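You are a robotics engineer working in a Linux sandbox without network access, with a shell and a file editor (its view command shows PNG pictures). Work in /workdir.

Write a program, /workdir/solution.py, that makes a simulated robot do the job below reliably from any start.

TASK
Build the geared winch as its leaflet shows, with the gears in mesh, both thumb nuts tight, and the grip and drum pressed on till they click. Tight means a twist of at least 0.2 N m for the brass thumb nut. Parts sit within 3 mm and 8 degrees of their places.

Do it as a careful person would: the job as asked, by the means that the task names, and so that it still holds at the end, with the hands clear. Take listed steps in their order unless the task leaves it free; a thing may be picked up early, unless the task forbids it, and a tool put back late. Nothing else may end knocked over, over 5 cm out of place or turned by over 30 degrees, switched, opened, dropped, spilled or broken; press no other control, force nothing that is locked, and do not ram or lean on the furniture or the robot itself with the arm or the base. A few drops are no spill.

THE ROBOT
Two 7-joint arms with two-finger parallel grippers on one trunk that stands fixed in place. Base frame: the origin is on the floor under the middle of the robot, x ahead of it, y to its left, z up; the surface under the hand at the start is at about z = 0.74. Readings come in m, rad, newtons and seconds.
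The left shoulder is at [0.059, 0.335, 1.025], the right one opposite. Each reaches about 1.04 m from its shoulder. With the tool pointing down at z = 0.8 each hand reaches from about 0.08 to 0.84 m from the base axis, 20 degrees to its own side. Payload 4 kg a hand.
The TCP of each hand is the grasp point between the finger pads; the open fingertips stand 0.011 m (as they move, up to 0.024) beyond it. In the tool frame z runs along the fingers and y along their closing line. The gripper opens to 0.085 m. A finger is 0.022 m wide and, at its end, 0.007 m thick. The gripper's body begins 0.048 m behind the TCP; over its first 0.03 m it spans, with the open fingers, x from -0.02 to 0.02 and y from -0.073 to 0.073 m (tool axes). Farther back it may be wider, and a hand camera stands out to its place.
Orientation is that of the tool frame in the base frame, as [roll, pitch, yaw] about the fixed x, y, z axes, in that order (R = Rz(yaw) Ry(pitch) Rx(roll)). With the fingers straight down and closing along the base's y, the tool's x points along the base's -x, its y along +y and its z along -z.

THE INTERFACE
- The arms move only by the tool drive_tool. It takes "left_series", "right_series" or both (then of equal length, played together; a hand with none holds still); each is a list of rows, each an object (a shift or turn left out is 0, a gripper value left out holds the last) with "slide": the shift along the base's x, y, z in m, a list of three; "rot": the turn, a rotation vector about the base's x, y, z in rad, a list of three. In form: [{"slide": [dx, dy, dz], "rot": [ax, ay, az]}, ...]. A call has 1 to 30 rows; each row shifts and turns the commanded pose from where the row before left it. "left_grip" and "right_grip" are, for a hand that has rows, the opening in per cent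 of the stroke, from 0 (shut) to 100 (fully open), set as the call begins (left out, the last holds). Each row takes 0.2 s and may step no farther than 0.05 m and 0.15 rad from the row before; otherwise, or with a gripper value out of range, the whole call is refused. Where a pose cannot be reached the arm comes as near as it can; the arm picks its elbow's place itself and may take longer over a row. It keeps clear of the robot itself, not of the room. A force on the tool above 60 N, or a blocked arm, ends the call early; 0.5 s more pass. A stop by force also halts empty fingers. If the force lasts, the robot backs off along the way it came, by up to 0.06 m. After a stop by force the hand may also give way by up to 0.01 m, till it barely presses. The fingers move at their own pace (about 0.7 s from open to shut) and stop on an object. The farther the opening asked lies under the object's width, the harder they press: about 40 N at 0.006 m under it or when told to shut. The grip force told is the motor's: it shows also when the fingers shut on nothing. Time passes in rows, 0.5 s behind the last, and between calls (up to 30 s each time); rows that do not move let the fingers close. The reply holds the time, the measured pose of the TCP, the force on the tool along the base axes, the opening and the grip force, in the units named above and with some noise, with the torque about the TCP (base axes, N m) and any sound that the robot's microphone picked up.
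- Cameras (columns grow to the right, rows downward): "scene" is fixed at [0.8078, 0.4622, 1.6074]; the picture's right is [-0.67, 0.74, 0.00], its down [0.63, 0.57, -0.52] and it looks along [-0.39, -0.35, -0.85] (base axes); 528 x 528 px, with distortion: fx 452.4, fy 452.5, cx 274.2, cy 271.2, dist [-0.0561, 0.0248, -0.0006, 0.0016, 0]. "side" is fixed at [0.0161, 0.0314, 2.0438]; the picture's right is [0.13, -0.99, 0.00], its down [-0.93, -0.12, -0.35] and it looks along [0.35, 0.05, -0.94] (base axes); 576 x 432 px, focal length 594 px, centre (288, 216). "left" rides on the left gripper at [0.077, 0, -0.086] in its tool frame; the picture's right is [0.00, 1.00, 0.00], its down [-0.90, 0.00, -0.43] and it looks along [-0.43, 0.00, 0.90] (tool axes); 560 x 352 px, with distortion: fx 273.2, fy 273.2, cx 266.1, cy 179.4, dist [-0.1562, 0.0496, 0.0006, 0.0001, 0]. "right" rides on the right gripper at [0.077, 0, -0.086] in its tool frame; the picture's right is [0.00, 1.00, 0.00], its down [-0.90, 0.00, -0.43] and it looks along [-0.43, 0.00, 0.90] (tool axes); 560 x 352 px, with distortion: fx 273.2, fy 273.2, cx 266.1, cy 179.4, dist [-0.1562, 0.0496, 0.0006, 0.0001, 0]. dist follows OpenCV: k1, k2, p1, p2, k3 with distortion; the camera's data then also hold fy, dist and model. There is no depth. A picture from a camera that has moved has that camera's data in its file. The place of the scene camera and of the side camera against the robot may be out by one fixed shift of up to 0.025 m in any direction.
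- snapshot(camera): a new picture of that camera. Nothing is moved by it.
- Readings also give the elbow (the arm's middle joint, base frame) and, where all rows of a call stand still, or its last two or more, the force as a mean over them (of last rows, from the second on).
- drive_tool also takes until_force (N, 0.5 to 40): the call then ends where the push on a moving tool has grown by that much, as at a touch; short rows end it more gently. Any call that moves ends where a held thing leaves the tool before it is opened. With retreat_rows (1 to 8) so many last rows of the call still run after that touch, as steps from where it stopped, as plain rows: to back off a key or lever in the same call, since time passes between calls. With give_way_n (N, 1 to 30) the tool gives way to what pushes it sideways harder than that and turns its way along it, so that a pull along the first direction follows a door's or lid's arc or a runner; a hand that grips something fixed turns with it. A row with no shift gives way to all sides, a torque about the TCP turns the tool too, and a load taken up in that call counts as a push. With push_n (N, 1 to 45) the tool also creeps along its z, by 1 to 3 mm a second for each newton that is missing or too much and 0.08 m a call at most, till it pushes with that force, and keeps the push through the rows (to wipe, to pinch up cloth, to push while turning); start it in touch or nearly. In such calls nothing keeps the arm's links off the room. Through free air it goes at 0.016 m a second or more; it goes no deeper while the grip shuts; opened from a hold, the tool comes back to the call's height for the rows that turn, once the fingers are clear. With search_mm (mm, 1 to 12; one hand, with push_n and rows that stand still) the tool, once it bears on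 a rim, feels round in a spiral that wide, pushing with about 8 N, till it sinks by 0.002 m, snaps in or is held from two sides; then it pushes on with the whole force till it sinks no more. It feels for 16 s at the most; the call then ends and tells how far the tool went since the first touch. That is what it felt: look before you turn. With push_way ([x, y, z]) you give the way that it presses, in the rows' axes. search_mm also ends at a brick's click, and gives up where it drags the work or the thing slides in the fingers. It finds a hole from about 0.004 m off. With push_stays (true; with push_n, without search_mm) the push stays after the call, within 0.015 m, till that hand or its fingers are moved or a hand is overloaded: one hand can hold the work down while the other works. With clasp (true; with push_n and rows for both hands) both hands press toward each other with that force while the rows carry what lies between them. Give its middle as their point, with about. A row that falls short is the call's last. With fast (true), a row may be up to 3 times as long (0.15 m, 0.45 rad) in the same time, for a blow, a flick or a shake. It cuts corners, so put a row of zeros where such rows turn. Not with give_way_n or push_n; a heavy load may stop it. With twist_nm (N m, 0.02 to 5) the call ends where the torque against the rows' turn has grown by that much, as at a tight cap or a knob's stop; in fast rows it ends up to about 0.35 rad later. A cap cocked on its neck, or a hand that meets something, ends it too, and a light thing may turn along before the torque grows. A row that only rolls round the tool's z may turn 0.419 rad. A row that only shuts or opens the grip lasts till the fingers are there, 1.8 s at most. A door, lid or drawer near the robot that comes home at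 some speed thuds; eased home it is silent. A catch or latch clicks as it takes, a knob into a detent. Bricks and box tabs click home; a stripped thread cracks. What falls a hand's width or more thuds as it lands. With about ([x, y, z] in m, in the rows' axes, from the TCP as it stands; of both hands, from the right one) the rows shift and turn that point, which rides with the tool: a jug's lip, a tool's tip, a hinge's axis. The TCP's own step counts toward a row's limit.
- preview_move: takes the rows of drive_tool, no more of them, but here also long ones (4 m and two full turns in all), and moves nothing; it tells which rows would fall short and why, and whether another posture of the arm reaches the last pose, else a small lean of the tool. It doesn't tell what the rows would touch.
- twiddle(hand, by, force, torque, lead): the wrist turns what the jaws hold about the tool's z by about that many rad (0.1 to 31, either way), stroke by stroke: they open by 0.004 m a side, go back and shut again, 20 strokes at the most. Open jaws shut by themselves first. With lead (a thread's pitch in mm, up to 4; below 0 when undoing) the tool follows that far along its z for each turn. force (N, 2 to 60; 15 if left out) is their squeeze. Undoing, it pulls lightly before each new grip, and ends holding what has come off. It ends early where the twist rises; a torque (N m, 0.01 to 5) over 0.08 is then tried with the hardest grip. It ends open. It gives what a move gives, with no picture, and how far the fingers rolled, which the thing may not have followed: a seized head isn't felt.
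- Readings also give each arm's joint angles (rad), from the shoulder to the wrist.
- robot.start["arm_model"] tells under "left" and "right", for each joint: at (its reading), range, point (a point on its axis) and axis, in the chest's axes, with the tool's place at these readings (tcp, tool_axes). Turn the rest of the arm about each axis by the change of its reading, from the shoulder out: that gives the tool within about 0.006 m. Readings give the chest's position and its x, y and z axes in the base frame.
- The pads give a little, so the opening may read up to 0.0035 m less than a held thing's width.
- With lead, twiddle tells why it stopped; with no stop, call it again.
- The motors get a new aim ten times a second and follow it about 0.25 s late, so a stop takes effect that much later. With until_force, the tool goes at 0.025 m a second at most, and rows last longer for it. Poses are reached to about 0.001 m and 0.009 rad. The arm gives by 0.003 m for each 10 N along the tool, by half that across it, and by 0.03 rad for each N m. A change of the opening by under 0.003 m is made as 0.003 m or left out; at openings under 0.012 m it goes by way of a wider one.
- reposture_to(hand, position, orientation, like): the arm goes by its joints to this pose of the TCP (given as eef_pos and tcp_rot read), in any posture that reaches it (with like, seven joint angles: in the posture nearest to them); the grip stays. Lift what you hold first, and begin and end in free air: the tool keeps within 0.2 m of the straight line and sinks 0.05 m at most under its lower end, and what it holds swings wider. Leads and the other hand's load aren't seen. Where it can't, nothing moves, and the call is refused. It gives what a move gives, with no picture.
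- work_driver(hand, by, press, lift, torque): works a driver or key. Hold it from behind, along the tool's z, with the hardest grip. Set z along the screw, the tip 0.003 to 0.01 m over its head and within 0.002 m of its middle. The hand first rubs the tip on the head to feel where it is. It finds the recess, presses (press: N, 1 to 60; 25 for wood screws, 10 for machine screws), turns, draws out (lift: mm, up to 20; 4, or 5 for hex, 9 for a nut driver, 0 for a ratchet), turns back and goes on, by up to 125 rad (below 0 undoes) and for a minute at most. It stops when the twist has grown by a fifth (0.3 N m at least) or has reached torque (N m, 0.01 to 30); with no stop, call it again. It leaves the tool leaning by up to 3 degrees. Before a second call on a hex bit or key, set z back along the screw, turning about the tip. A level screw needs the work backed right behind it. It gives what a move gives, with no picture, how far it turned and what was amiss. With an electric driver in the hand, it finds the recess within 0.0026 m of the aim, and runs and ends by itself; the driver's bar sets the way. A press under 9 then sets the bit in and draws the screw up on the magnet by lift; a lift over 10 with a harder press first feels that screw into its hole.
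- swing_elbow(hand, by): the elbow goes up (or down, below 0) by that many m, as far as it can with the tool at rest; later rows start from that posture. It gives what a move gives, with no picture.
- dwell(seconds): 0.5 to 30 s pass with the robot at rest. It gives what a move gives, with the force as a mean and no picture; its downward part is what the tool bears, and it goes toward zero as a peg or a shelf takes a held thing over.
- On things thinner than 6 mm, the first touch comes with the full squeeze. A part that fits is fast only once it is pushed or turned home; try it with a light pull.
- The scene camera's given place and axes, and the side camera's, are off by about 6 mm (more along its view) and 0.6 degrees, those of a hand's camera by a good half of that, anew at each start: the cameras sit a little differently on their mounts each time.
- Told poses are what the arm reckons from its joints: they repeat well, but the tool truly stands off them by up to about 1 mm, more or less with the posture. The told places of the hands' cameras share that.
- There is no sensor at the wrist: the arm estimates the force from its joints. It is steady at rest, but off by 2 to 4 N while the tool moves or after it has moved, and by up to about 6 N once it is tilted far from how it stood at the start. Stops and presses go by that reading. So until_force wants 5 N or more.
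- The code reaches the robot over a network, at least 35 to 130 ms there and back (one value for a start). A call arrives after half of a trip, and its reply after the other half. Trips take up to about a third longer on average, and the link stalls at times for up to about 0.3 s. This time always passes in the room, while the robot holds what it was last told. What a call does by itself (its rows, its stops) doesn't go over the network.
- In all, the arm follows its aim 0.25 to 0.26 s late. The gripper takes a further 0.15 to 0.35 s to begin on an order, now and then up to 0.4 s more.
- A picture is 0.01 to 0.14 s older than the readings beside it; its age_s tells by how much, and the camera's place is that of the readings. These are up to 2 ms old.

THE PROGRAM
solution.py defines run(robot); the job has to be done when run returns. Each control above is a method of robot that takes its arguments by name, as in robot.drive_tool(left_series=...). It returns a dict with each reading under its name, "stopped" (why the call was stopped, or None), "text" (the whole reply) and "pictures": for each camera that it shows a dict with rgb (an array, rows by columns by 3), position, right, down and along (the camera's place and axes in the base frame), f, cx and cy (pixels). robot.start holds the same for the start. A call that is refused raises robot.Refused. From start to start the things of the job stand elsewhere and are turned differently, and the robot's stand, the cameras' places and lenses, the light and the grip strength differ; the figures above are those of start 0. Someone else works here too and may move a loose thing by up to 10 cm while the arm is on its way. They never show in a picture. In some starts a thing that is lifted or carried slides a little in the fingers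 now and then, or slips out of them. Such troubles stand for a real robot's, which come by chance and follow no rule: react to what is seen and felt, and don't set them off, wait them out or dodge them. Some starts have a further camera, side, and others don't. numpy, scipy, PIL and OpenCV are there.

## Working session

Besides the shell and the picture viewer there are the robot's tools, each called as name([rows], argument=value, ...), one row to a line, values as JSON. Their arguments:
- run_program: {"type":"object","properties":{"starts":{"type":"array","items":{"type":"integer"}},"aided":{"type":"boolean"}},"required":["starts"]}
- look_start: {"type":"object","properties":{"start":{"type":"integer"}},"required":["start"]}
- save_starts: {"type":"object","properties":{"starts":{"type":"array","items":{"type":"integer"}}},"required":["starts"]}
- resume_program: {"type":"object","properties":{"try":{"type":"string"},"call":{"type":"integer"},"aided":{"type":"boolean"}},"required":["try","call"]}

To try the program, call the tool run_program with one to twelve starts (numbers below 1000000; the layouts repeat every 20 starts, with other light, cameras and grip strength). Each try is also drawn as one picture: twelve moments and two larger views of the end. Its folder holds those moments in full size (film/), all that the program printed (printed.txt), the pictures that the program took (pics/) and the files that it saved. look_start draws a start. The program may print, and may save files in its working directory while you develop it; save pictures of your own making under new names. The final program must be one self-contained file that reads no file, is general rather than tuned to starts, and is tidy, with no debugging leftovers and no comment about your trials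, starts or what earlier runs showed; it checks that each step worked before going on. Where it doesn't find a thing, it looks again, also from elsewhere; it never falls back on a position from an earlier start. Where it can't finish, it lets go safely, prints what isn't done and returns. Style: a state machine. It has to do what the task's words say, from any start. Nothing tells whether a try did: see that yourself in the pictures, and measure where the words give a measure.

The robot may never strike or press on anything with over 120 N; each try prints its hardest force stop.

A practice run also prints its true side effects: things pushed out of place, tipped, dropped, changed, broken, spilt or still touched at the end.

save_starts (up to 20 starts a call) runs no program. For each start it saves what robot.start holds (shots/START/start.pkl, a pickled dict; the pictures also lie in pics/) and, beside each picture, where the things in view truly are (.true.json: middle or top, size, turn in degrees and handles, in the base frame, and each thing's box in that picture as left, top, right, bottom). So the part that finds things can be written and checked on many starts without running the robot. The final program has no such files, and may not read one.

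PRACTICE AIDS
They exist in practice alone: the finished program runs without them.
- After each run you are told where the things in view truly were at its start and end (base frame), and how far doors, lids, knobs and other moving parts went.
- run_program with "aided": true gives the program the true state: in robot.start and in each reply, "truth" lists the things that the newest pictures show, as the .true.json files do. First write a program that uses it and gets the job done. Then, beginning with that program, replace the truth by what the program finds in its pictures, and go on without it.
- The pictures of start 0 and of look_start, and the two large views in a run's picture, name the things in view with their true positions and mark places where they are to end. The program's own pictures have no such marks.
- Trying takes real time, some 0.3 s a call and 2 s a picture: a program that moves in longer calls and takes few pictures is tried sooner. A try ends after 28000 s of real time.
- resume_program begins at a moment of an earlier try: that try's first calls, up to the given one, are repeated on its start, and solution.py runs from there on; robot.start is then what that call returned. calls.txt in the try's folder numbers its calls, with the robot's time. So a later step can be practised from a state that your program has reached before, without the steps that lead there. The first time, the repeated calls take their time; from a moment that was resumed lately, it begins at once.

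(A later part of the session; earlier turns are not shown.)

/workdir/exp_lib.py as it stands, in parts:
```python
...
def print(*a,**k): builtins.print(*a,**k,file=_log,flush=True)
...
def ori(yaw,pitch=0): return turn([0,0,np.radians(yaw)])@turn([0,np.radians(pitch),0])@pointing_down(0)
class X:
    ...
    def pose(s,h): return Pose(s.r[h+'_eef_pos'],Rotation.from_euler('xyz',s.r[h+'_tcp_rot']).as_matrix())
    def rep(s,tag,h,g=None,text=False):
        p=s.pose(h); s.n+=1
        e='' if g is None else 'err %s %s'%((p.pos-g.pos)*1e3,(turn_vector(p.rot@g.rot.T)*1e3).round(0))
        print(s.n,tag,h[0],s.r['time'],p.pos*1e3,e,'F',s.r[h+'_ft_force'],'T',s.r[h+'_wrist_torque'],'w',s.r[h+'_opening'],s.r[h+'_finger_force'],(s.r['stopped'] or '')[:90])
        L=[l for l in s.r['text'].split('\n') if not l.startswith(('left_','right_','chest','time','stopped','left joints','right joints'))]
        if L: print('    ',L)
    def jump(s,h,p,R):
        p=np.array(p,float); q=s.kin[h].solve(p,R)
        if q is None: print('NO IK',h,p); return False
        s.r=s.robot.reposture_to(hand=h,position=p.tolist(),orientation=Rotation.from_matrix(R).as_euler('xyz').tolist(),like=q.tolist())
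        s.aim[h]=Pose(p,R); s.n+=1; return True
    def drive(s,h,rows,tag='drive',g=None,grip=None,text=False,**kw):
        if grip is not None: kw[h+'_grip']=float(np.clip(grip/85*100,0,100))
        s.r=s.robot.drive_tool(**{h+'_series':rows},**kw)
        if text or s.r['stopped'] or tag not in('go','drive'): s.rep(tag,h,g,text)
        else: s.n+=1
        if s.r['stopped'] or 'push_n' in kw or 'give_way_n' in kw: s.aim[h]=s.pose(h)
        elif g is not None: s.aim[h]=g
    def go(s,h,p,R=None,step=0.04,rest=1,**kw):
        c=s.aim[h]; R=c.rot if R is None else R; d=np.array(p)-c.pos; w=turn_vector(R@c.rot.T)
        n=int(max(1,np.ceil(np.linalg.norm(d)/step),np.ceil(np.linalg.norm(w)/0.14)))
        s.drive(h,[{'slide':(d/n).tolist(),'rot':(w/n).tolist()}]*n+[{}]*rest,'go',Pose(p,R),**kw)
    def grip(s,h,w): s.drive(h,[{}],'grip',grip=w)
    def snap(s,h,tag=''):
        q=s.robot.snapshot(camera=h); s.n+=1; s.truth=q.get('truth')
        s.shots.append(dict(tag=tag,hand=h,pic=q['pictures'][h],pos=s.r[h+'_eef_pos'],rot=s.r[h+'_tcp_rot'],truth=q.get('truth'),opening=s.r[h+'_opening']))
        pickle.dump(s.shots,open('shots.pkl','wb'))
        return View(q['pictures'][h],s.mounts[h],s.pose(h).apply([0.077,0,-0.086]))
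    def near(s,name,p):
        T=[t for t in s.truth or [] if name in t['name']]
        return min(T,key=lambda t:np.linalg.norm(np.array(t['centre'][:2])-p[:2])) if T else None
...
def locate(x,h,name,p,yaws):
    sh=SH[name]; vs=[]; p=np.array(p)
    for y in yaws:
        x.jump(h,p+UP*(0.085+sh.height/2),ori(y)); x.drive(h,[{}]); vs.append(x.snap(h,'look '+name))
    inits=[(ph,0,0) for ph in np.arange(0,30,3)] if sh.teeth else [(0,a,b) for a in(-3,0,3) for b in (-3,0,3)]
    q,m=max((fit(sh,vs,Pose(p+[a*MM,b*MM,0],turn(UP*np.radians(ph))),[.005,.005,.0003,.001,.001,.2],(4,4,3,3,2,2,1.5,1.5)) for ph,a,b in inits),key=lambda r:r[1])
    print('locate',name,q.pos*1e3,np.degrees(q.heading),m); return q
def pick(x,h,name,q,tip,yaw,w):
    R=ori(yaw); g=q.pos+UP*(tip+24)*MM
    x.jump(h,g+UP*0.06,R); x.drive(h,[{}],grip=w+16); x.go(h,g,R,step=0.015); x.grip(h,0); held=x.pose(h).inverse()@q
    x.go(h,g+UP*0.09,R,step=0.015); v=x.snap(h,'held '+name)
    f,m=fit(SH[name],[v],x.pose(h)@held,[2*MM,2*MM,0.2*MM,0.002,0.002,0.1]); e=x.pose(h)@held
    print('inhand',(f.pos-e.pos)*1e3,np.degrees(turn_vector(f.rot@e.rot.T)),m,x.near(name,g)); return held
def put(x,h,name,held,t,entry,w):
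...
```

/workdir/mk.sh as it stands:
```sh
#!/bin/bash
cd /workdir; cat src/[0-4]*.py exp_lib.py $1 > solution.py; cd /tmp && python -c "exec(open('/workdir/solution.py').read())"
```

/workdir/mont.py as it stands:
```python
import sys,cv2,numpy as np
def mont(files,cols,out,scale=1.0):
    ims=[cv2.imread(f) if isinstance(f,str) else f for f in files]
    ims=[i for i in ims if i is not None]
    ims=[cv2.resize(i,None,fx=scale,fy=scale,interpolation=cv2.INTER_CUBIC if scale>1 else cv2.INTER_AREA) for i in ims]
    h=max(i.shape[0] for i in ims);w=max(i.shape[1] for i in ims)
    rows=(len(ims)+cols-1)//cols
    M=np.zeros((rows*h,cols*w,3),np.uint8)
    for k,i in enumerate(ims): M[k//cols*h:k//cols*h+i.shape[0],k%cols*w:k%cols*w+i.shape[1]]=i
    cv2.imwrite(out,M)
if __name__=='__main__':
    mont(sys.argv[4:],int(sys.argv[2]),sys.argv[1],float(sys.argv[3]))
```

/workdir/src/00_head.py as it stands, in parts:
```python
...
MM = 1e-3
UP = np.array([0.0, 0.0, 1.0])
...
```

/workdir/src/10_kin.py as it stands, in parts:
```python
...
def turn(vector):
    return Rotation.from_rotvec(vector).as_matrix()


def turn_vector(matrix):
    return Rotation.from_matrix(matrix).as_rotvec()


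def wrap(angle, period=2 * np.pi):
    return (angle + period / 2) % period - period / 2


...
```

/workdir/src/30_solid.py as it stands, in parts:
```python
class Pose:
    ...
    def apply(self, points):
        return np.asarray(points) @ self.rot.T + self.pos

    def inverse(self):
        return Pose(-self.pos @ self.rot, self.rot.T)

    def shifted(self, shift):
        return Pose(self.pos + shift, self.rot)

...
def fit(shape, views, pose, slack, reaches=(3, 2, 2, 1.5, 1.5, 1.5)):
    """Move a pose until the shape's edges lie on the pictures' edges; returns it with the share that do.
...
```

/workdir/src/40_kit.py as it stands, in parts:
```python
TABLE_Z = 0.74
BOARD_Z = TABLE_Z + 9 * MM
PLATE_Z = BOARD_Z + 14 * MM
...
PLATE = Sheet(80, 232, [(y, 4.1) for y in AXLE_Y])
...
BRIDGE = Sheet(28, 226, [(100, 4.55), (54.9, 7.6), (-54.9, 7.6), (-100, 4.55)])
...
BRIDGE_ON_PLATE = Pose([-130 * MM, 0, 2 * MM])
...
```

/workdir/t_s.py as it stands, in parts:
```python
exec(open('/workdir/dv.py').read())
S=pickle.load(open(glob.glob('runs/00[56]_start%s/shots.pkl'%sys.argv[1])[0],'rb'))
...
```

```bash
cd /workdir && cat runs/008_start0/log.txt | cut -c1-260 | sed -e "s/'size.*'yaw'/yaw/" -e "s/'box.*//" ; cat > sh.py <<'E'
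exec(open('/workdir/dv.py').read())
S=pickle.load(open(glob.glob('runs/%s*/shots.pkl'%sys.argv[1])[0],'rb'))
import re
ims=[]
for i,q in enumerate(S):
    if not re.search(sys.argv[2],q['tag']): continue
    im=q['pic']['rgb'][...,::-1]
    im=cv2.resize(np.ascontiguousarray(im[100:320,156:376]),None,fx=1.5,fy=1.5,interpolation=cv2.INTER_CUBIC) if len(sys.argv)<4 else im.copy()
    cv2.putText(im,'%d %s'%(i,q['tag']),(4,14),0,0.5,(255,0,255),1); ims.append(im)
mont(ims,6 if len(sys.argv)<4 else 3,'v/a.png')
E
python sh.py 008 '(held|in|after) (short|pinion|green|blue|yellow|pillar)'
```

```text
locate short [438.61 473.76 748.97] 2.1726190509751607e-06 0.6670421049885087
10 grip l 160.3 [438.3 473.6 774.4]  F [3.0, 1.7, -2.8] T [-0.18, 0.45, -0.22] w 0.0152 39.8 
inhand [-0.41  0.15  0.01] [0. 0. 0.] 0.5835193831782082 {'name': 'short spacer', 'centre': [0.439, 0.475, 0.843], yaw: 91.0, 'tilt': 0, 'foot_top_z': [0.839, 0.848]}
14 go l 166.9 [544.   96.1 818.5] err [ 0.05 -0.19  0.07] [-0.  0.  0.] F [2.0, 1.2, -1.0] T [-0.1, 0.43, 0.0] w 0.0152 39.5 
16 go l 169.2 [543.8  96.3 788.4] err [-0.15  0.01  0.97] [-0.  0.  0.] F [-0.3, 0.3, 1.3] T [0.07, 0.24, 0.09] w 0.0152 40.1 
17 rest l 170.4 [543.8  96.3 788.4]  F [-0.1, 0.2, 1.3] T [0.1, 0.24, 0.1] w 0.0152 39.7 
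19 grip l 171.7 [544.   96.3 787.1]  F [1.0, 0.3, -1.6] T [-0.1, 0.29, 0.04] w 0.0293 0.1 
{'name': 'short spacer', 'centre': [0.545, 0.097, 0.767], yaw: 91.0, 'tilt': 0, 'foot_top_z': [0.763, 0.772]}
locate tall [528.39 303.97 748.93] 1.8931033362154193e-06 0.6307705260688673
31 grip l 190.2 [528.1 304.1 774.1]  F [2.8, 0.9, -2.1] T [0.04, 0.53, -0.04] w 0.0 28.9 
inhand [ 0.56 -0.66 -0.01] [-0.  0. -0.] 0.24503186204575506 {'name': 'tall spacer', 'centre': [0.529, 0.376, 0.758], yaw: -93.0, 'tilt': 0, 'foot_top_z': [0.749, 0.767]}
35 go l 195.8 [543.2  60.3 818.1] err [-0.69  0.32 -0.07] [ 0. -0.  0.] F [2.6, 0.1, -1.7] T [0.02, 0.43, -0.04] w 0.0 28.8 
37 go l 197.3 [544.   59.8 813.5] err [ 0.11 -0.18 26.33] [ 0. -0.  0.] F [2.6, -0.7, -1.8] T [0.05, 0.56, -0.04] w 0.0 28.6 stopped in row 4 (left hand): the force on the tool changed by as much as was asked; the c
38 rest l 198.4 [544.   59.8 813.6]  F [2.7, -0.8, -2.7] T [0.05, 0.55, -0.03] w 0.0 28.9 
39 search l 215.6 [546.5  60.2 813.6]  F [0.8, 0.5, 5.2] T [-0.27, 0.58, -0.14] w 0.0 29.1 
     ['the left tool went since the first touch: [0.0016, 0.0011, 0.0001]']
left [ 2.61  0.22 25.43]
41 grip l 217.5 [546.4  60.3 813.4]  F [1.3, 1.2, -2.8] T [-0.21, 0.22, -0.01] w 0.03 0.0 
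{'name': 'tall spacer', 'centre': [0.529, 0.376, 0.758], yaw: -93.0, 'tilt': 0, 'foot_top_z': [0.749, 0.767]}
axle tops [543.96 115.11 790.  ] 11.666301369812853 0.44879009431755645
plate [543.58 115.74 763.  ] 3.0875901497172995 0.6564942459905797
locate pinion [634.18   1.28 749.02] 14.892237041137022 0.42442242517931816
60 grip r 250.2 [633.8   1.  793.2]  F [0.3, -0.8, 1.1] T [0.18, -0.14, -0.07] w 0.0137 40.1 
inhand [ 0.16 -0.31  0.01] [0.   0.01 0.89] 0.2426143852708485 {'name': 'red drive pinion', 'centre': [0.635, 0.001, 0.864], yaw: 74.0, 'tilt': 0, 'foot_top_z': [0.839, 0.889]}
64 go r 256.1 [542.9 170.6 837.1] err [-0.07  0.13 -0.08] [-2.  1. -1.] F [-0.8, -0.7, 0.2] T [0.11, -0.13, -0.02] w 0.0137 39.8 
66 go r 258.4 [543.5 170.6 807.4] err [0.53 0.13 1.22] [-2. -1. -1.] F [0.0, -0.2, 2.5] T [0.13, -0.19, 0.16] w 0.0137 40.2 
67 rest r 259.4 [543.5 170.6 807.4]  F [0.0, 0.0, 3.3] T [0.12, -0.19, 0.14] w 0.0137 39.6 
69 grip r 260.7 [543.1 170.1 805.9]  F [0.5, 0.1, 1.5] T [0.08, -0.03, -0.02] w 0.0276 0.1 
{'name': 'red drive pinion', 'centre': [0.545, 0.17, 0.788], yaw: 59.0, 'tilt': 0, 'foot_top_z': [0.763, 0.813]}
locate green [ 569.95 -132.6   748.9 ] 12.991989685019664 0.6983769640851547
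81 grip r 279.1 [ 569.8 -132.4  782.8]  F [-0.4, -0.9, 3.3] T [0.09, -0.07, -0.05] w 0.0268 40.2 
inhand [-0.22  0.3   0.01] [0.   0.   0.18] 0.44656374454310904 {'name': 'green double gear', 'centre': [0.571, -0.133, 0.847], yaw: 103.0, 'tilt': 0, 'foot_top_z': [0.839, 0.856]}
85 go r 285.2 [543.2 133.8 826.9] err [-0.22 -0.47 -0.  ] [ 0. -2. -4.] F [-0.5, 0.0, -0.3] T [0.11, 0.01, -0.21] w 0.0268 39.9 
87 go r 287.5 [543.5 134.5 796.6] err [0.08 0.23 0.7 ] [ 0. -2. -4.] F [0.3, 0.0, 3.2] T [0.11, -0.02, -0.12] w 0.0268 40.3 
88 rest r 288.5 [543.5 134.5 796.6]  F [0.6, 0.0, 3.5] T [0.14, -0.01, -0.12] w 0.0268 39.5 
90 grip r 290.0 [543.6 134.1 795.6]  F [-0.4, -0.4, 1.1] T [0.12, -0.37, -0.24] w 0.0416 0.1 
{'name': 'green double gear', 'centre': [0.545, 0.134, 0.771], yaw: 90.0, 'tilt': 0, 'foot_top_z': [0.763, 0.78]}
locate blue [427.04 -78.85 749.02] -0.5123573783612246 0.7092011360378473
102 grip r 309.0 [426.8 -78.9 782.4]  F [0.3, 0.6, 1.6] T [-0.04, -0.01, 0.01] w 0.0268 40.0 
inhand [-0.3   0.03  0.  ] [0.   0.   0.13] 0.4519281894366705 {'name': 'blue double gear', 'centre': [0.428, -0.079, 0.848], yaw: -61.0, 'tilt': 0, 'foot_top_z': [0.839, 0.856]}
106 go r 315.4 [543.5  97.2 826.4] err [ 0.1  -0.19  0.02] [-0. -0.  0.] F [0.0, -0.1, 0.0] T [0.15, -0.22, -0.2] w 0.0268 39.6 
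108 go r 317.4 [543.6  97.3 805.1] err [ 0.2  -0.09  0.72] [-0. -0.  0.] F [1.1, -0.5, 2.7] T [0.03, 0.04, -0.03] w 0.0268 39.5 
109 rest r 318.4 [543.5  97.3 805.1]  F [1.3, -0.3, 3.1] T [0.04, 0.02, -0.03] w 0.0268 39.5 
111 grip r 319.9 [543.5  97.3 804. ]  F [1.3, 0.2, 1.4] T [0.17, 0.05, -0.35] w 0.0409 0.0 
{'name': 'blue double gear', 'centre': [0.545, 0.097, 0.78], yaw: -60.0, 'tilt': 0, 'foot_top_z': [0.772, 0.789]}
locate yellow [ 500.18 -239.54  748.95] 5.768103356033009 0.5689463367144809
123 grip r 339.2 [ 499.7 -240.1  783. ]  F [0.8, 0.8, -0.1] T [-0.08, 0.02, -0.12] w 0.0141 39.7 
inhand [ 0.09 -0.05 -0.  ] [-0.    0.    0.88] 0.2547330837148343 {'name': 'yellow output gear', 'centre': [0.5, -0.24, 0.855], yaw: -114.0, 'tilt': 0, 'foot_top_z': [0.839, 0.871]}
127 go r 345.5 [543.   60.4 827.3] err [-0.21  0.07  0.25] [ 2. -2. -4.] F [0.2, -0.1, 0.5] T [0.26, -0.05, 0.07] w 0.0141 39.6 
129 go r 347.0 [542.8  60.1 813.8] err [-0.41 -0.23 -0.25] [ 2. -2. -2.] F [-0.5, -0.7, 1.3] T [0.32, -0.21, -0.03] w 0.0141 40.1 
130 rest r 348.0 [542.9  60.2 814.2]  F [-0.6, -0.7, 1.3] T [0.3, -0.2, -0.02] w 0.0141 40.2 
132 grip r 349.5 [542.9  60.2 814.2]  F [-0.6, -0.6, 1.4] T [0.29, -0.2, -0.02] w 0.0283 0.1 
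{'name': 'yellow output gear', 'centre': [0.545, 0.059, 0.795], yaw: -121.0, 'tilt': 3, 'foot_top_z': [0.777, 0.813]}
locate pillar [722.87 385.27 739.8 ] 2.2041229560109535e-06 0.5389087010329904
145 grip l 378.3 [722.6 385.5 773.6]  F [0.8, 1.2, -2.0] T [-0.17, 0.04, -0.03] w 0.0177 39.5 
inhand [-0.3   0.19  0.03] [-0.01 -0.    0.  ] 0.47557797870735835 {'name': 'bridge pillar', 'centre': [0.723, 0.386, 0.845], yaw: 170.0, 'tilt': 0, 'foot_top_z': [0.83, 0.859]}
149 go l 384.5 [544.1  15.3 846.7] err [ 0.28  0.32 -0.1 ] [1. 1. 0.] F [2.3, 2.3, -1.3] T [-0.27, 0.59, 0.02] w 0.0177 39.2 
151 go l 387.9 [544.   15.1 796.7] err [0.18 0.12 0.9 ] [-0. -0. -0.] F [2.5, 2.4, 0.1] T [-0.27, 0.55, -0.07] w 0.0177 39.9 
152 rest l 388.9 [544.   15.1 796.7]  F [2.9, 2.2, 0.1] T [-0.27, 0.54, -0.08] w 0.0177 39.9 
154 grip l 390.2 [543.7  15.3 795.7]  F [1.6, 0.8, -2.1] T [-0.03, 0.31, -0.02] w 0.0315 0.0 
{'name': 'bridge pillar', 'centre': [0.545, 0.016, 0.777], yaw: 170.0, 'tilt': 0, 'foot_top_z': [0.763, 0.792]}
locate pillar [647.28  67.44 748.9 ] 3.080790054975085e-06 0.6107540631878751
166 grip l 418.8 [646.8  67.6 782.9]  F [2.4, 1.2, -0.9] T [-0.15, 0.51, -0.17] w 0.0173 39.8 
inhand [-0.42 -0.14  0.03] [-0.01  0.    0.  ] 0.5072838081959757 {'name': 'bridge pillar', 'centre': [0.648, 0.068, 0.853], yaw: 56.0, 'tilt': 0, 'foot_top_z': [0.839, 0.868]}
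170 go l 424.9 [543.9 214.6 847.1] err [-0.11 -0.31  0.1 ] [ 0. -0.  0.] F [0.7, 0.4, -2.1] T [0.0, 0.12, 0.06] w 0.0173 39.5 
172 go l 428.2 [544.  214.4 797. ] err [-0.01 -0.51  1.  ] [ 0. -0.  0.] F [3.3, 1.0, 2.2] T [-0.19, 0.7, 0.11] w 0.0173 40.2 
173 rest l 429.2 [544.  214.4 797. ]  F [3.2, 1.2, 2.5] T [-0.21, 0.7, 0.1] w 0.0173 40.2 
175 grip l 430.6 [544.  214.5 795.9]  F [3.4, 2.2, -1.6] T [-0.33, 0.6, 0.07] w 0.0312 0.1 
{'name': 'bridge pillar', 'centre': [0.545, 0.215, 0.777], yaw: 56.0, 'tilt': 0, 'foot_top_z': [0.763, 0.792]}
```

View /workdir/v/a.png

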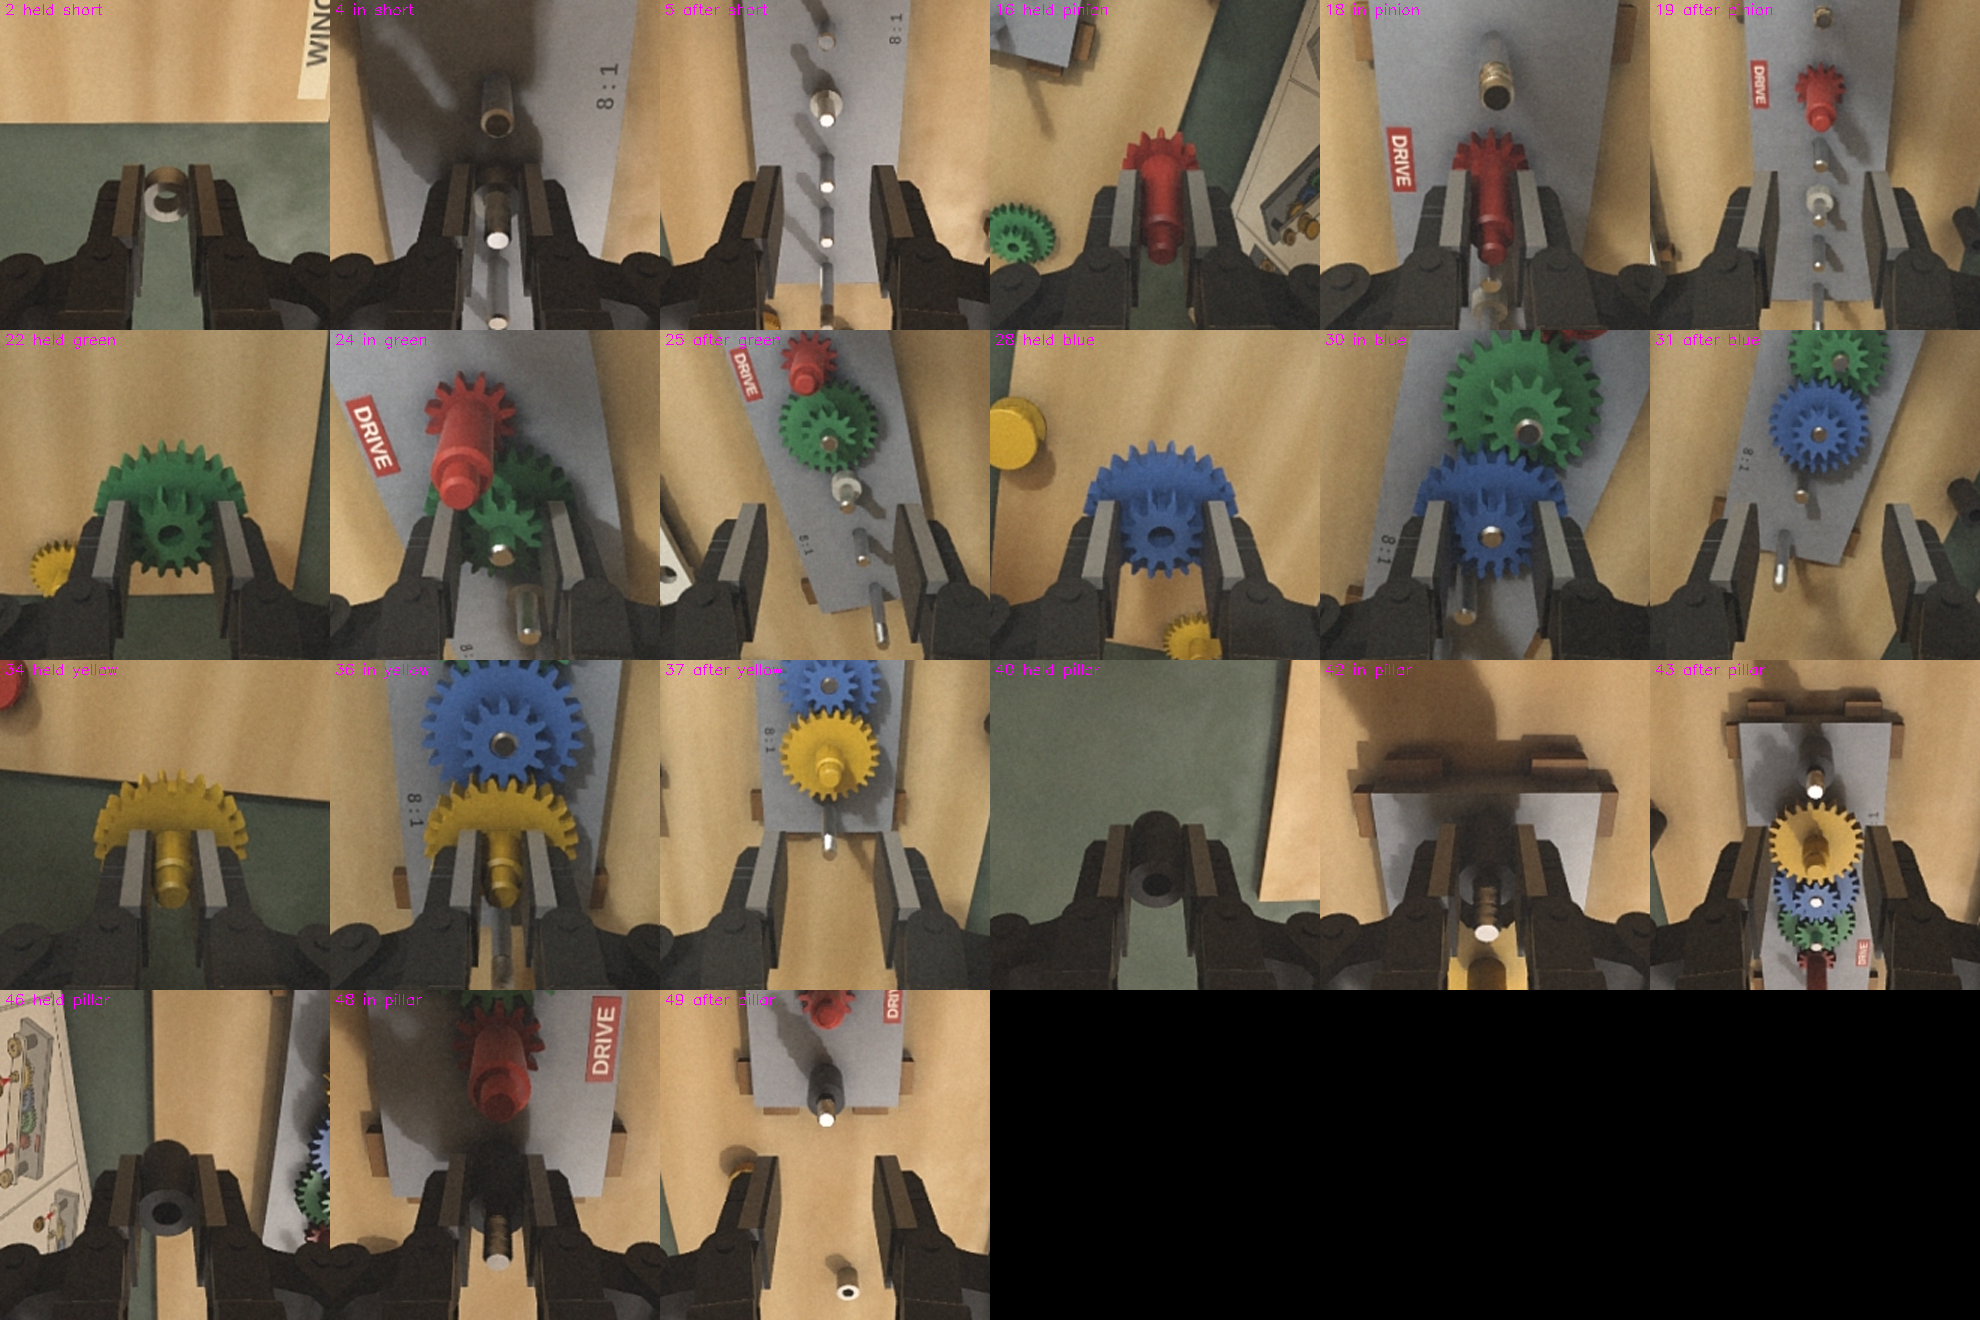

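```bash
cd /workdir && sed -n '1p;122,142p' runs/008_start0/calls.txt | cut -c1-150
cat > exp3.py <<'E'
def run(robot):
    x=X(robot,MOUNTS); h='left'
    P=Pose([0.54429,0.11475,PLATE_Z],turn(UP*-0.002)); H=P.apply(PLATE.holes)
    for name,p,i in (('tall',[0.529,0.376,BOARD_Z],3),):
        q=locate(x,h,name,p,(180,90)); held=pick(x,h,name,q,1.5,90,15.5); put(x,h,name,held,Pose(H[i],q.rot),27,15.5)
    x.jump(h,[0.45,0.45,0.95],ori(180)); h='right'
    Q=Pose([0.54358,0.11574,PLATE_Z],turn(UP*0.002)); H=Q.apply(PLATE.holes)
    for name,p,i,z,tip,w in (('pinion',[0.635,0.001],0,0,20,14),('green',[0.571,-0.133],1,0,9.5,27),('blue',[0.428,-0.079],2,9,9.5,27),('yellow',[0.501,-0.24],3,18,10,14)):
        q=locate(x,h,name,[*p,BOARD_Z],(270,))
        hd=np.degrees(q.heading); yaw=270+wrap(hd+15,30) if w>20 else 270+wrap(hd,30)
        held=pick(x,h,name,q,tip,yaw,w); put(x,h,name,held,Pose(H[i]+UP*z*MM,turn(UP*np.radians(hd-wrap(hd,30)))),27-z,w)
    x.jump(h,[0.45,-0.25,0.95],ori(180)); h='left'
    for p,y in (([0.724,0.387,TABLE_Z],-100),([0.648,0.068,BOARD_Z],100)):
        q=locate(x,h,'pillar',p,(90,)); held=pick(x,h,'pillar',q,10,90,17.5); put(x,h,'pillar',held,Pose(P.apply([0,y*MM,0]),q.rot),47,17.5)
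    print('=====',x.n)
    B=P@BRIDGE_ON_PLATE; vs=[]
    for y,o in ((180,[0.03,0,0.14]),(90,[0,0,0.12])):
        x.jump(h,B.pos+o,ori(y)); x.drive(h,[{}]); vs.append(x.snap(h,'look bridge'))
    B,m=fit(BRIDGE,vs,B,[3*MM,3*MM,1e-4,1e-5,1e-5,0.02]); print('bridge',B.pos*1e3,B.heading*1e3,m)
    R=turn(UP*B.heading)@ori(90); g=B.pos+UP*17*MM
    x.jump(h,g+UP*0.05,R); x.drive(h,[{}],grip=42); x.go(h,g,R,step=0.015); x.grip(h,0); held=x.pose(h).inverse()@B
    x.go(h,g+UP*0.09,R,step=0.015); v=x.snap(h,'held bridge')
    e=x.pose(h)@held; f,m=fit(BRIDGE,[v],e,[2*MM,2*MM,0.2*MM,0.002,0.002,0.1]); print('inhand',(f.pos-e.pos)*1e3,turn_vector(f.rot@e.rot.T)*1e3,m,x.near('bridge',g))
    put(x,h,'bridge',held,P.shifted(UP*36*MM),22,28)
    for p,y in (([0.372,0.175,BOARD_Z],100),([0.593,0.287,BOARD_Z],-100)):
        q=locate(x,h,'nut',p,(180,90)); held=pick(x,h,'nut',q,2.5,90,25.5)
        g=Pose(P.apply([0,y*MM,47*MM]),q.rot)@held.inverse()
        x.jump(h,g.pos+UP*30*MM,g.rot); x.go(h,g.pos+UP*4*MM,g.rot,step=0.01,text=True); x.snap(h,'over nut')
        x.go(h,g.pos-UP*8*MM,g.rot,step=0.002,rest=0,until_force=6,text=True); x.drive(h,[{}]*2,'rest'); x.snap(h,'on nut'); print(x.near('nut',g.pos))
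        for k in range(4):
            x.r=robot.twiddle(hand=h,by=31,force=20,torque=0.4,lead=1.25); x.rep('twiddle',h); x.aim[h]=x.pose(h); x.drive(h,[{}]); x.snap(h,'tw nut'); print(x.near('nut',g.pos))
            if x.pose(h).pos[2]<g.pos[2]-10.5*MM: break
        x.go(h,x.pose(h).pos+UP*0.07,step=0.02)
    x.jump(h,[0.45,0.45,0.95],ori(180)); h='right'
    for name,p,i,w in (('grip',[0.409,-0.21],0,29.6),('drum',[0.352,-0.104],3,34)):
        q=locate(x,h,name,[*p,BOARD_Z],(180,270)); held=pick(x,h,name,q,2,270,w)
        g=Pose(H[i]+UP*40*MM,q.rot)@held.inverse()
        x.jump(h,g.pos+UP*40*MM,g.rot); x.go(h,g.pos+UP*13*MM,g.rot,step=0.01,text=True); x.snap(h,'over '+name)
        x.go(h,g.pos-UP*3*MM,g.rot,step=0.002,rest=0,until_force=6,text=True); x.drive(h,[{}]*2,'rest'); print(x.near(name,g.pos))
        for f in (15,25,35,45):
            x.drive(h,[{}]*5,'push',g=g,push_n=f); print(x.near(name,g.pos))
        x.snap(h,'in '+name); x.grip(h,w+14); x.go(h,g.pos+UP*0.08,step=0.02); x.snap(h,'after '+name); print(x.near(name,g.pos))
E
./mk.sh exp3.py
```

```text
1 8.1 s reposture_to
122 184.9 s snapshot
123 185.9 s reposture_to
124 187.2 s drive_tool
125 189.0 s drive_tool
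126 190.2 s drive_tool
127 192.2 s drive_tool
128 192.3 s snapshot
129 194.4 s reposture_to
130 195.8 s drive_tool
131 195.9 s snapshot
132 197.3 s drive_tool
133 198.4 s drive_tool
134 215.6 s drive_tool
135 215.7 s snapshot
136 217.5 s drive_tool
137 218.9 s drive_tool
138 219.0 s snapshot
139 222.0 s reposture_to
140 224.9 s reposture_to
141 225.7 s drive_tool
142 225.8 s snapshot
```

resume_program(try="008_start0", call=138, aided=true)

```text
start 0: the program ran to its end; ended at 979 s after 265 calls; force stops 0; side effects: none; picture: runs/009_start0/film.png
truly, at the start (base frame, m): steel axle middle [0.41, 0.381, 0.768], turned -90.0 degrees; steel axle middle [0.41, 0.347, 0.768], turned -90.0 degrees; steel axle middle [0.41, 0.313, 0.768], turned -90.0 degrees; steel axle middle [0.41, 0.279, 0.768], turned -90.0 degrees; short spacer middle [0.439, 0.475, 0.753], turned 92.0 degrees; tall spacer middle [0.529, 0.305, 0.758], turned -94.0 degrees; red drive pinion middle [0.635, 0.001, 0.774], turned 75.0 degrees; green double gear middle [0.571, -0.133, 0.757], turned 103.0 degrees; blue double gear middle [0.428, -0.079, 0.757], turned -61.0 degrees; yellow output gear middle [0.501, -0.24, 0.765], turned -114.0 degrees; bridge pillar middle [0.724, 0.387, 0.754], turned 171.0 degrees; bridge pillar middle [0.648, 0.068, 0.763], turned 56.0 degrees; winch bridge middle [0.415, 0.115, 0.761], turned -90.0 degrees; brass thumb nut middle [0.372, 0.175, 0.755], turned 160.0 degrees; brass thumb nut middle [0.593, 0.287, 0.755], turned -178.0 degrees; red drive grip middle [0.409, -0.21, 0.757], turned 78.0 degrees
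truly, at the end (base frame, m): short spacer middle [0.546, 0.098, 0.767], turned 92.0 degrees; red drive pinion middle [0.546, 0.171, 0.788], turned 91.0 degrees; green double gear middle [0.546, 0.134, 0.771], turned 90.0 degrees; blue double gear middle [0.546, 0.098, 0.78], turned -60.0 degrees; yellow output gear middle [0.546, 0.061, 0.797], turned -120.0 degrees; bridge pillar middle [0.545, 0.016, 0.777], turned 169.0 degrees; bridge pillar middle [0.546, 0.216, 0.777], turned 55.0 degrees; winch bridge middle [0.546, 0.116, 0.795], turned -90.0 degrees; brass thumb nut middle [0.546, 0.216, 0.805], turned 141.0 degrees; brass thumb nut middle [0.546, 0.016, 0.805], turned 163.0 degrees; red drive grip middle [0.546, 0.171, 0.813], turned 83.0 degrees; yellow winding drum middle [0.546, 0.061, 0.816], turned 37.0 degrees; winch base middle [0.546, 0.116, 0.78], turned -90.0 degrees; winch parts board middle [0.5, 0.115, 0.751], turned -90.0 degrees; winch leaflet middle [0.8, 0.027, 0.873], turned -87.0 degrees
```

```bash
cd /workdir && sed -n '/=====/,$p' runs/009_start0/log.txt | sed -e "s/'size.*'yaw'/yaw/" -e "s/'box.*//" | cut -c1-420;python sh.py 009 '(held|in|on|after|over) (bridge|nut|grip|drum)'; sed -n '/=====/q;p' runs/009_start0/log.txt | grep -c search
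```

```text
===== 131
bridge [414.07 114.68 765.04] -2.7943002305616926 0.8922769873820615
141 grip l 409.8 [413.8 114.5 781.7]  F [0.4, 0.3, -1.8] T [0.21, 0.2, 0.12] w 0.0279 39.9 
inhand [-0.4   0.02  0.05] [0.5  0.01 0.27] 0.5857111072054888 {'name': 'winch bridge', 'centre': [0.415, 0.115, 0.853], yaw: -90.0, 'tilt': 0, 'foot_top_z': [0.849, 0.856]}
145 go l 415.2 [544.2 114.6 840.6] err [ 0.18  0.03 -0.06] [-0.  1. -1.] F [0.4, 1.0, -3.3] T [-0.06, 0.0, 0.05] w 0.0279 39.9 
147 go l 417.3 [543.9 114.2 815.8] err [-0.12 -0.37  1.14] [ 0.  0. -1.] F [1.1, -0.9, -1.3] T [0.06, 0.38, 0.0] w 0.0279 39.9 
148 rest l 418.3 [543.8 114.2 815.8]  F [1.2, -0.9, -0.8] T [0.21, 0.41, 0.08] w 0.0279 39.7 
150 grip l 419.7 [543.6 114.5 814.6]  F [1.8, 0.1, -2.7] T [0.06, 0.47, -0.02] w 0.042 0.1 
{'name': 'winch bridge', 'centre': [0.545, 0.115, 0.795], yaw: -90.0, 'tilt': 0, 'foot_top_z': [0.792, 0.799]}
locate nut [370.89 174.77 749.03] 5.7566632252953e-06 0.6091969897019187
162 grip l 439.2 [371.  174.9 775.7]  F [0.9, -0.6, -2.1] T [0.1, 0.17, 0.08] w 0.0249 39.5 
inhand [-0.1  -0.09  0.01] [ 0.01 -0.    0.  ] 0.5045807056723608 {'name': 'brass thumb nut', 'centre': [0.372, 0.175, 0.846], yaw: 160.0, 'tilt': 0, 'foot_top_z': [0.839, 0.852]}
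166 go l 444.8 [544.3 214.9 840.6] err [-0.3   0.02 -0.07] [ 0. -0. -0.] F [1.5, 0.3, -1.6] T [0.05, 0.34, 0.07] w 0.0249 40.1 
168 go l 447.2 [544.4 215.  832.8] err [-0.2   0.12  4.13] [-0. -2.  0.] F [1.2, 2.3, -1.5] T [-0.24, 0.17, 0.18] w 0.0249 39.6 stopped in row 7 (left hand): the force on the tool changed by as much as was asked; the c
169 rest l 448.2 [544.4 215.  832.8]  F [1.2, 2.4, -1.7] T [-0.27, 0.19, 0.17] w 0.0249 39.7 
{'name': 'brass thumb nut', 'centre': [0.545, 0.215, 0.813], yaw: 161.0, 'tilt': 0, 'foot_top_z': [0.806, 0.819]}
171 twiddle l 510.2 [543.9 214.5 830.8]  F [2.4, 1.0, -2.0] T [-0.03, 0.31, 0.19] w 0.038 0.1 
     ['fingers rolled: 14.835', 'strokes: 6']
{'name': 'brass thumb nut', 'centre': [0.545, 0.215, 0.81], yaw: 31.0, 'tilt': 0, 'foot_top_z': [0.803, 0.816]}
174 twiddle l 571.0 [544.7 213.5 830.1]  F [2.9, 1.2, -2.5] T [0.0, 0.47, -0.02] w 0.038 0.0 
     ['fingers rolled: 12.566', 'strokes: 5']
{'name': 'brass thumb nut', 'centre': [0.545, 0.215, 0.807], yaw: 31.0, 'tilt': 0, 'foot_top_z': [0.801, 0.814]}
177 twiddle l 647.1 [544.6 214.6 830.2]  F [1.4, 0.9, -2.5] T [0.07, 0.35, 0.02] w 0.038 0.1 the twist at the wrist rose to the torque asked for
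     ['fingers rolled: 10.681', 'strokes: 7']
{'name': 'brass thumb nut', 'centre': [0.545, 0.215, 0.805], yaw: 141.0, 'tilt': 0, 'foot_top_z': [0.799, 0.812]}
180 twiddle l 660.2 [545.  214.7 830.3]  F [1.2, -1.8, -3.1] T [0.42, 0.17, 0.06] w 0.038 0.1 the twist at the wrist rose to the torque asked for
     ['fingers rolled: 0.017', 'strokes: 2']
{'name': 'brass thumb nut', 'centre': [0.546, 0.215, 0.805], yaw: 141.0, 'tilt': 0, 'foot_top_z': [0.799, 0.812]}
locate nut [592.29 286.24 748.99] 4.65717619917335e-06 0.5910532245035859
193 grip l 677.1 [591.7 286.2 775.3]  F [2.3, 1.6, -3.4] T [-0.03, 0.49, 0.12] w 0.026 39.9 
inhand [-0.57 -0.21  0.02] [ 0. -0. -0.] 0.49529283226793885 {'name': 'brass thumb nut', 'centre': [0.593, 0.287, 0.846], yaw: -178.0, 'tilt': 0, 'foot_top_z': [0.84, 0.853]}
197 go l 682.9 [543.   14.7 840.1] err [-0.5  -0.01 -0.21] [ 2. -0.  0.] F [2.6, 0.8, -1.2] T [-0.08, 0.48, 0.01] w 0.026 40.2 
199 go l 685.4 [543.7  14.7 832.8] err [ 0.2  -0.01  4.49] [0. 4. 0.] F [3.1, 1.6, -1.1] T [-0.09, 0.64, 0.17] w 0.026 39.6 stopped in row 7 (left hand): the force on the tool changed by as much as was asked; the c
200 rest l 686.4 [543.7  14.7 832.8]  F [3.1, 1.4, -1.3] T [-0.08, 0.63, 0.19] w 0.026 39.9 
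{'name': 'brass thumb nut', 'centre': [0.545, 0.015, 0.813], yaw: -178.0, 'tilt': 0, 'foot_top_z': [0.806, 0.819]}
202 twiddle l 748.6 [543.6  14.9 831.7]  F [1.4, -0.3, -1.6] T [0.1, 0.24, 0.03] w 0.0388 0.0 
     ['fingers rolled: 14.835', 'strokes: 6']
{'name': 'brass thumb nut', 'centre': [0.545, 0.015, 0.81], yaw: 53.0, 'tilt': 0, 'foot_top_z': [0.803, 0.816]}
205 twiddle l 822.1 [544.1  15.8 831. ]  F [2.9, -0.4, -2.3] T [0.14, 0.38, 0.13] w 0.0388 0.0 
     ['fingers rolled: 15.708', 'strokes: 6']
{'name': 'brass thumb nut', 'centre': [0.545, 0.015, 0.807], yaw: -124.0, 'tilt': 0, 'foot_top_z': [0.8, 0.813]}
208 twiddle l 885.4 [544.   15.8 830.8]  F [3.3, 1.6, -3.4] T [-0.19, 0.48, 0.19] w 0.0388 0.1 the twist at the wrist rose to the torque asked for
     ['fingers rolled: 7.889', 'strokes: 6']
{'name': 'brass thumb nut', 'centre': [0.545, 0.015, 0.805], yaw: 163.0, 'tilt': 0, 'foot_top_z': [0.799, 0.812]}
211 twiddle l 898.1 [543.8  16.  830.9]  F [2.2, -0.4, -3.8] T [0.14, 0.35, 0.11] w 0.038 0.1 the twist at the wrist rose to the torque asked for
     ['fingers rolled: 0.017', 'strokes: 2']
{'name': 'brass thumb nut', 'centre': [0.545, 0.015, 0.805], yaw: 163.0, 'tilt': 0, 'foot_top_z': [0.799, 0.812]}
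locate grip [ 408.6  -209.46  748.93] -8.368609882953784e-07 0.45180609592277254
225 grip r 918.2 [ 408.8 -209.4  775.2]  F [-0.1, -2.3, 2.1] T [0.38, -0.15, -0.16] w 0.0296 39.5 
inhand [ 0.2   0.39 -0.  ] [-0. -0.  0.] 0.3461371065593235 {'name': 'red drive grip', 'centre': [0.409, -0.21, 0.847], yaw: 78.0, 'tilt': 0, 'foot_top_z': [0.839, 0.855]}
229 go r 926.4 [543.5 170.7 842.5] err [-0.17  0.    0.23] [0. 1. 0.] F [-1.2, -0.1, 1.2] T [0.26, -0.35, -0.15] w 0.0296 39.3 
231 go r 929.2 [543.9 171.2 832.1] err [0.23 0.5  5.83] [0. 1. 0.] F [0.5, -0.7, 2.2] T [0.19, 0.14, -0.02] w 0.0296 39.4 stopped in row 9 (right hand): the force on the tool changed by as much as was asked; the 
232 rest r 930.2 [543.5 170.6 832.3]  F [1.2, -1.3, 1.6] T [0.32, 0.15, 0.06] w 0.0296 39.9 
{'name': 'red drive grip', 'centre': [0.544, 0.17, 0.825], yaw: 78.0, 'tilt': 0, 'foot_top_z': [0.817, 0.833]}
233 push r 931.8 [544.3 171.5 832. ] err [0.63 0.8  2.73] [ 3. -4. -0.] F [-1.6, -3.8, 14.2] T [0.27, 0.11, -0.06] w 0.0296 39.4 
{'name': 'red drive grip', 'centre': [0.544, 0.17, 0.825], yaw: 78.0, 'tilt': 0, 'foot_top_z': [0.817, 0.833]}
234 push r 933.4 [544.7 171.5 830.8] err [1.03 0.8  1.53] [ 5. -4. -0.] F [-4.3, -6.2, 24.0] T [0.17, 0.21, 0.05] w 0.0296 39.7 
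     ['heard: snap']
{'name': 'red drive grip', 'centre': [0.544, 0.17, 0.825], yaw: 78.0, 'tilt': 0, 'foot_top_z': [0.817, 0.833]}
235 push r 935.0 [545.1 172.9 825.4] err [ 1.43  2.2  -3.87] [12. -7. -2.] F [-7.7, -7.7, 30.7] T [0.27, -0.17, 0.03] w 0.0296 39.5 
{'name': 'red drive grip', 'centre': [0.544, 0.17, 0.825], yaw: 78.0, 'tilt': 0, 'foot_top_z': [0.817, 0.833]}
236 push r 936.6 [545.1 175.3 811.1] err [  1.43   4.6  -18.17] [14. -9. -0.] F [-7.8, -4.5, 33.6] T [-0.06, -0.06, -0.21] w 0.0293 39.0 
{'name': 'red drive grip', 'centre': [0.544, 0.17, 0.825], yaw: 78.0, 'tilt': 0, 'foot_top_z': [0.817, 0.833]}
238 grip r 938.8 [544.9 175.3 811.2]  F [-1.8, -0.8, 1.1] T [0.18, -0.34, -0.17] w 0.0441 0.0 
{'name': 'red drive grip', 'centre': [0.546, 0.171, 0.813], yaw: 82.0, 'tilt': 0, 'foot_top_z': [0.805, 0.821]}
locate drum [ 350.87 -103.53  748.81] -1.2499571773179427e-05 0.546827544675816
250 grip r 958.6 [ 350.5 -103.3  774.9]  F [0.2, -1.3, 1.1] T [0.46, -0.15, -0.04] w 0.0333 39.7 
inhand [-0.44 -0.15 -0.03] [0. 0. 0.] 0.38709378402957273 None
254 go r 965.4 [542.8  61.1 841.9] err [-0.52  0.03 -0.19] [-0.  0.  0.] F [0.5, -2.3, 1.5] T [0.45, 0.02, 0.0] w 0.0333 39.7 
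256 go r 968.1 [543.8  61.7 832. ] err [0.48 0.63 5.91] [-0.  0.  0.] F [0.7, -1.2, 2.1] T [0.09, -0.06, -0.06] w 0.0333 39.7 stopped in row 9 (right hand): the force on the tool changed by as much as was asked; the 
257 rest r 969.1 [543.2  61.  832. ]  F [1.3, -1.4, 0.7] T [0.22, 0.07, -0.14] w 0.0333 39.5 
None
258 push r 970.7 [544.5  62.2 831.7] err [1.18 1.13 2.61] [ 4. -5. -0.] F [-2.5, -2.9, 14.8] T [0.07, 0.0, -0.1] w 0.0333 39.0 
None
259 push r 972.3 [544.8  62.1 830.4] err [1.48 1.03 1.31] [ 5. -5. -0.] F [-4.8, -4.9, 24.9] T [-0.12, 0.19, -0.1] w 0.0333 39.6 
     ['heard: snap']
None
260 push r 973.9 [545.   62.4 830.3] err [1.68 1.33 1.21] [ 7. -7. -0.] F [-8.0, -7.6, 35.9] T [-0.16, 0.31, -0.12] w 0.0333 39.8 
None
261 push r 975.5 [545.1  62.9 830.2] err [1.78 1.83 1.11] [12. -9. -0.] F [-10.1, -9.5, 45.6] T [-0.19, 0.44, -0.11] w 0.0333 39.9 
None
263 grip r 977.7 [545.   62.5 830.6]  F [-0.3, -0.3, 0.9] T [0.05, -0.1, -0.01] w 0.0477 0.0 
None
0
```

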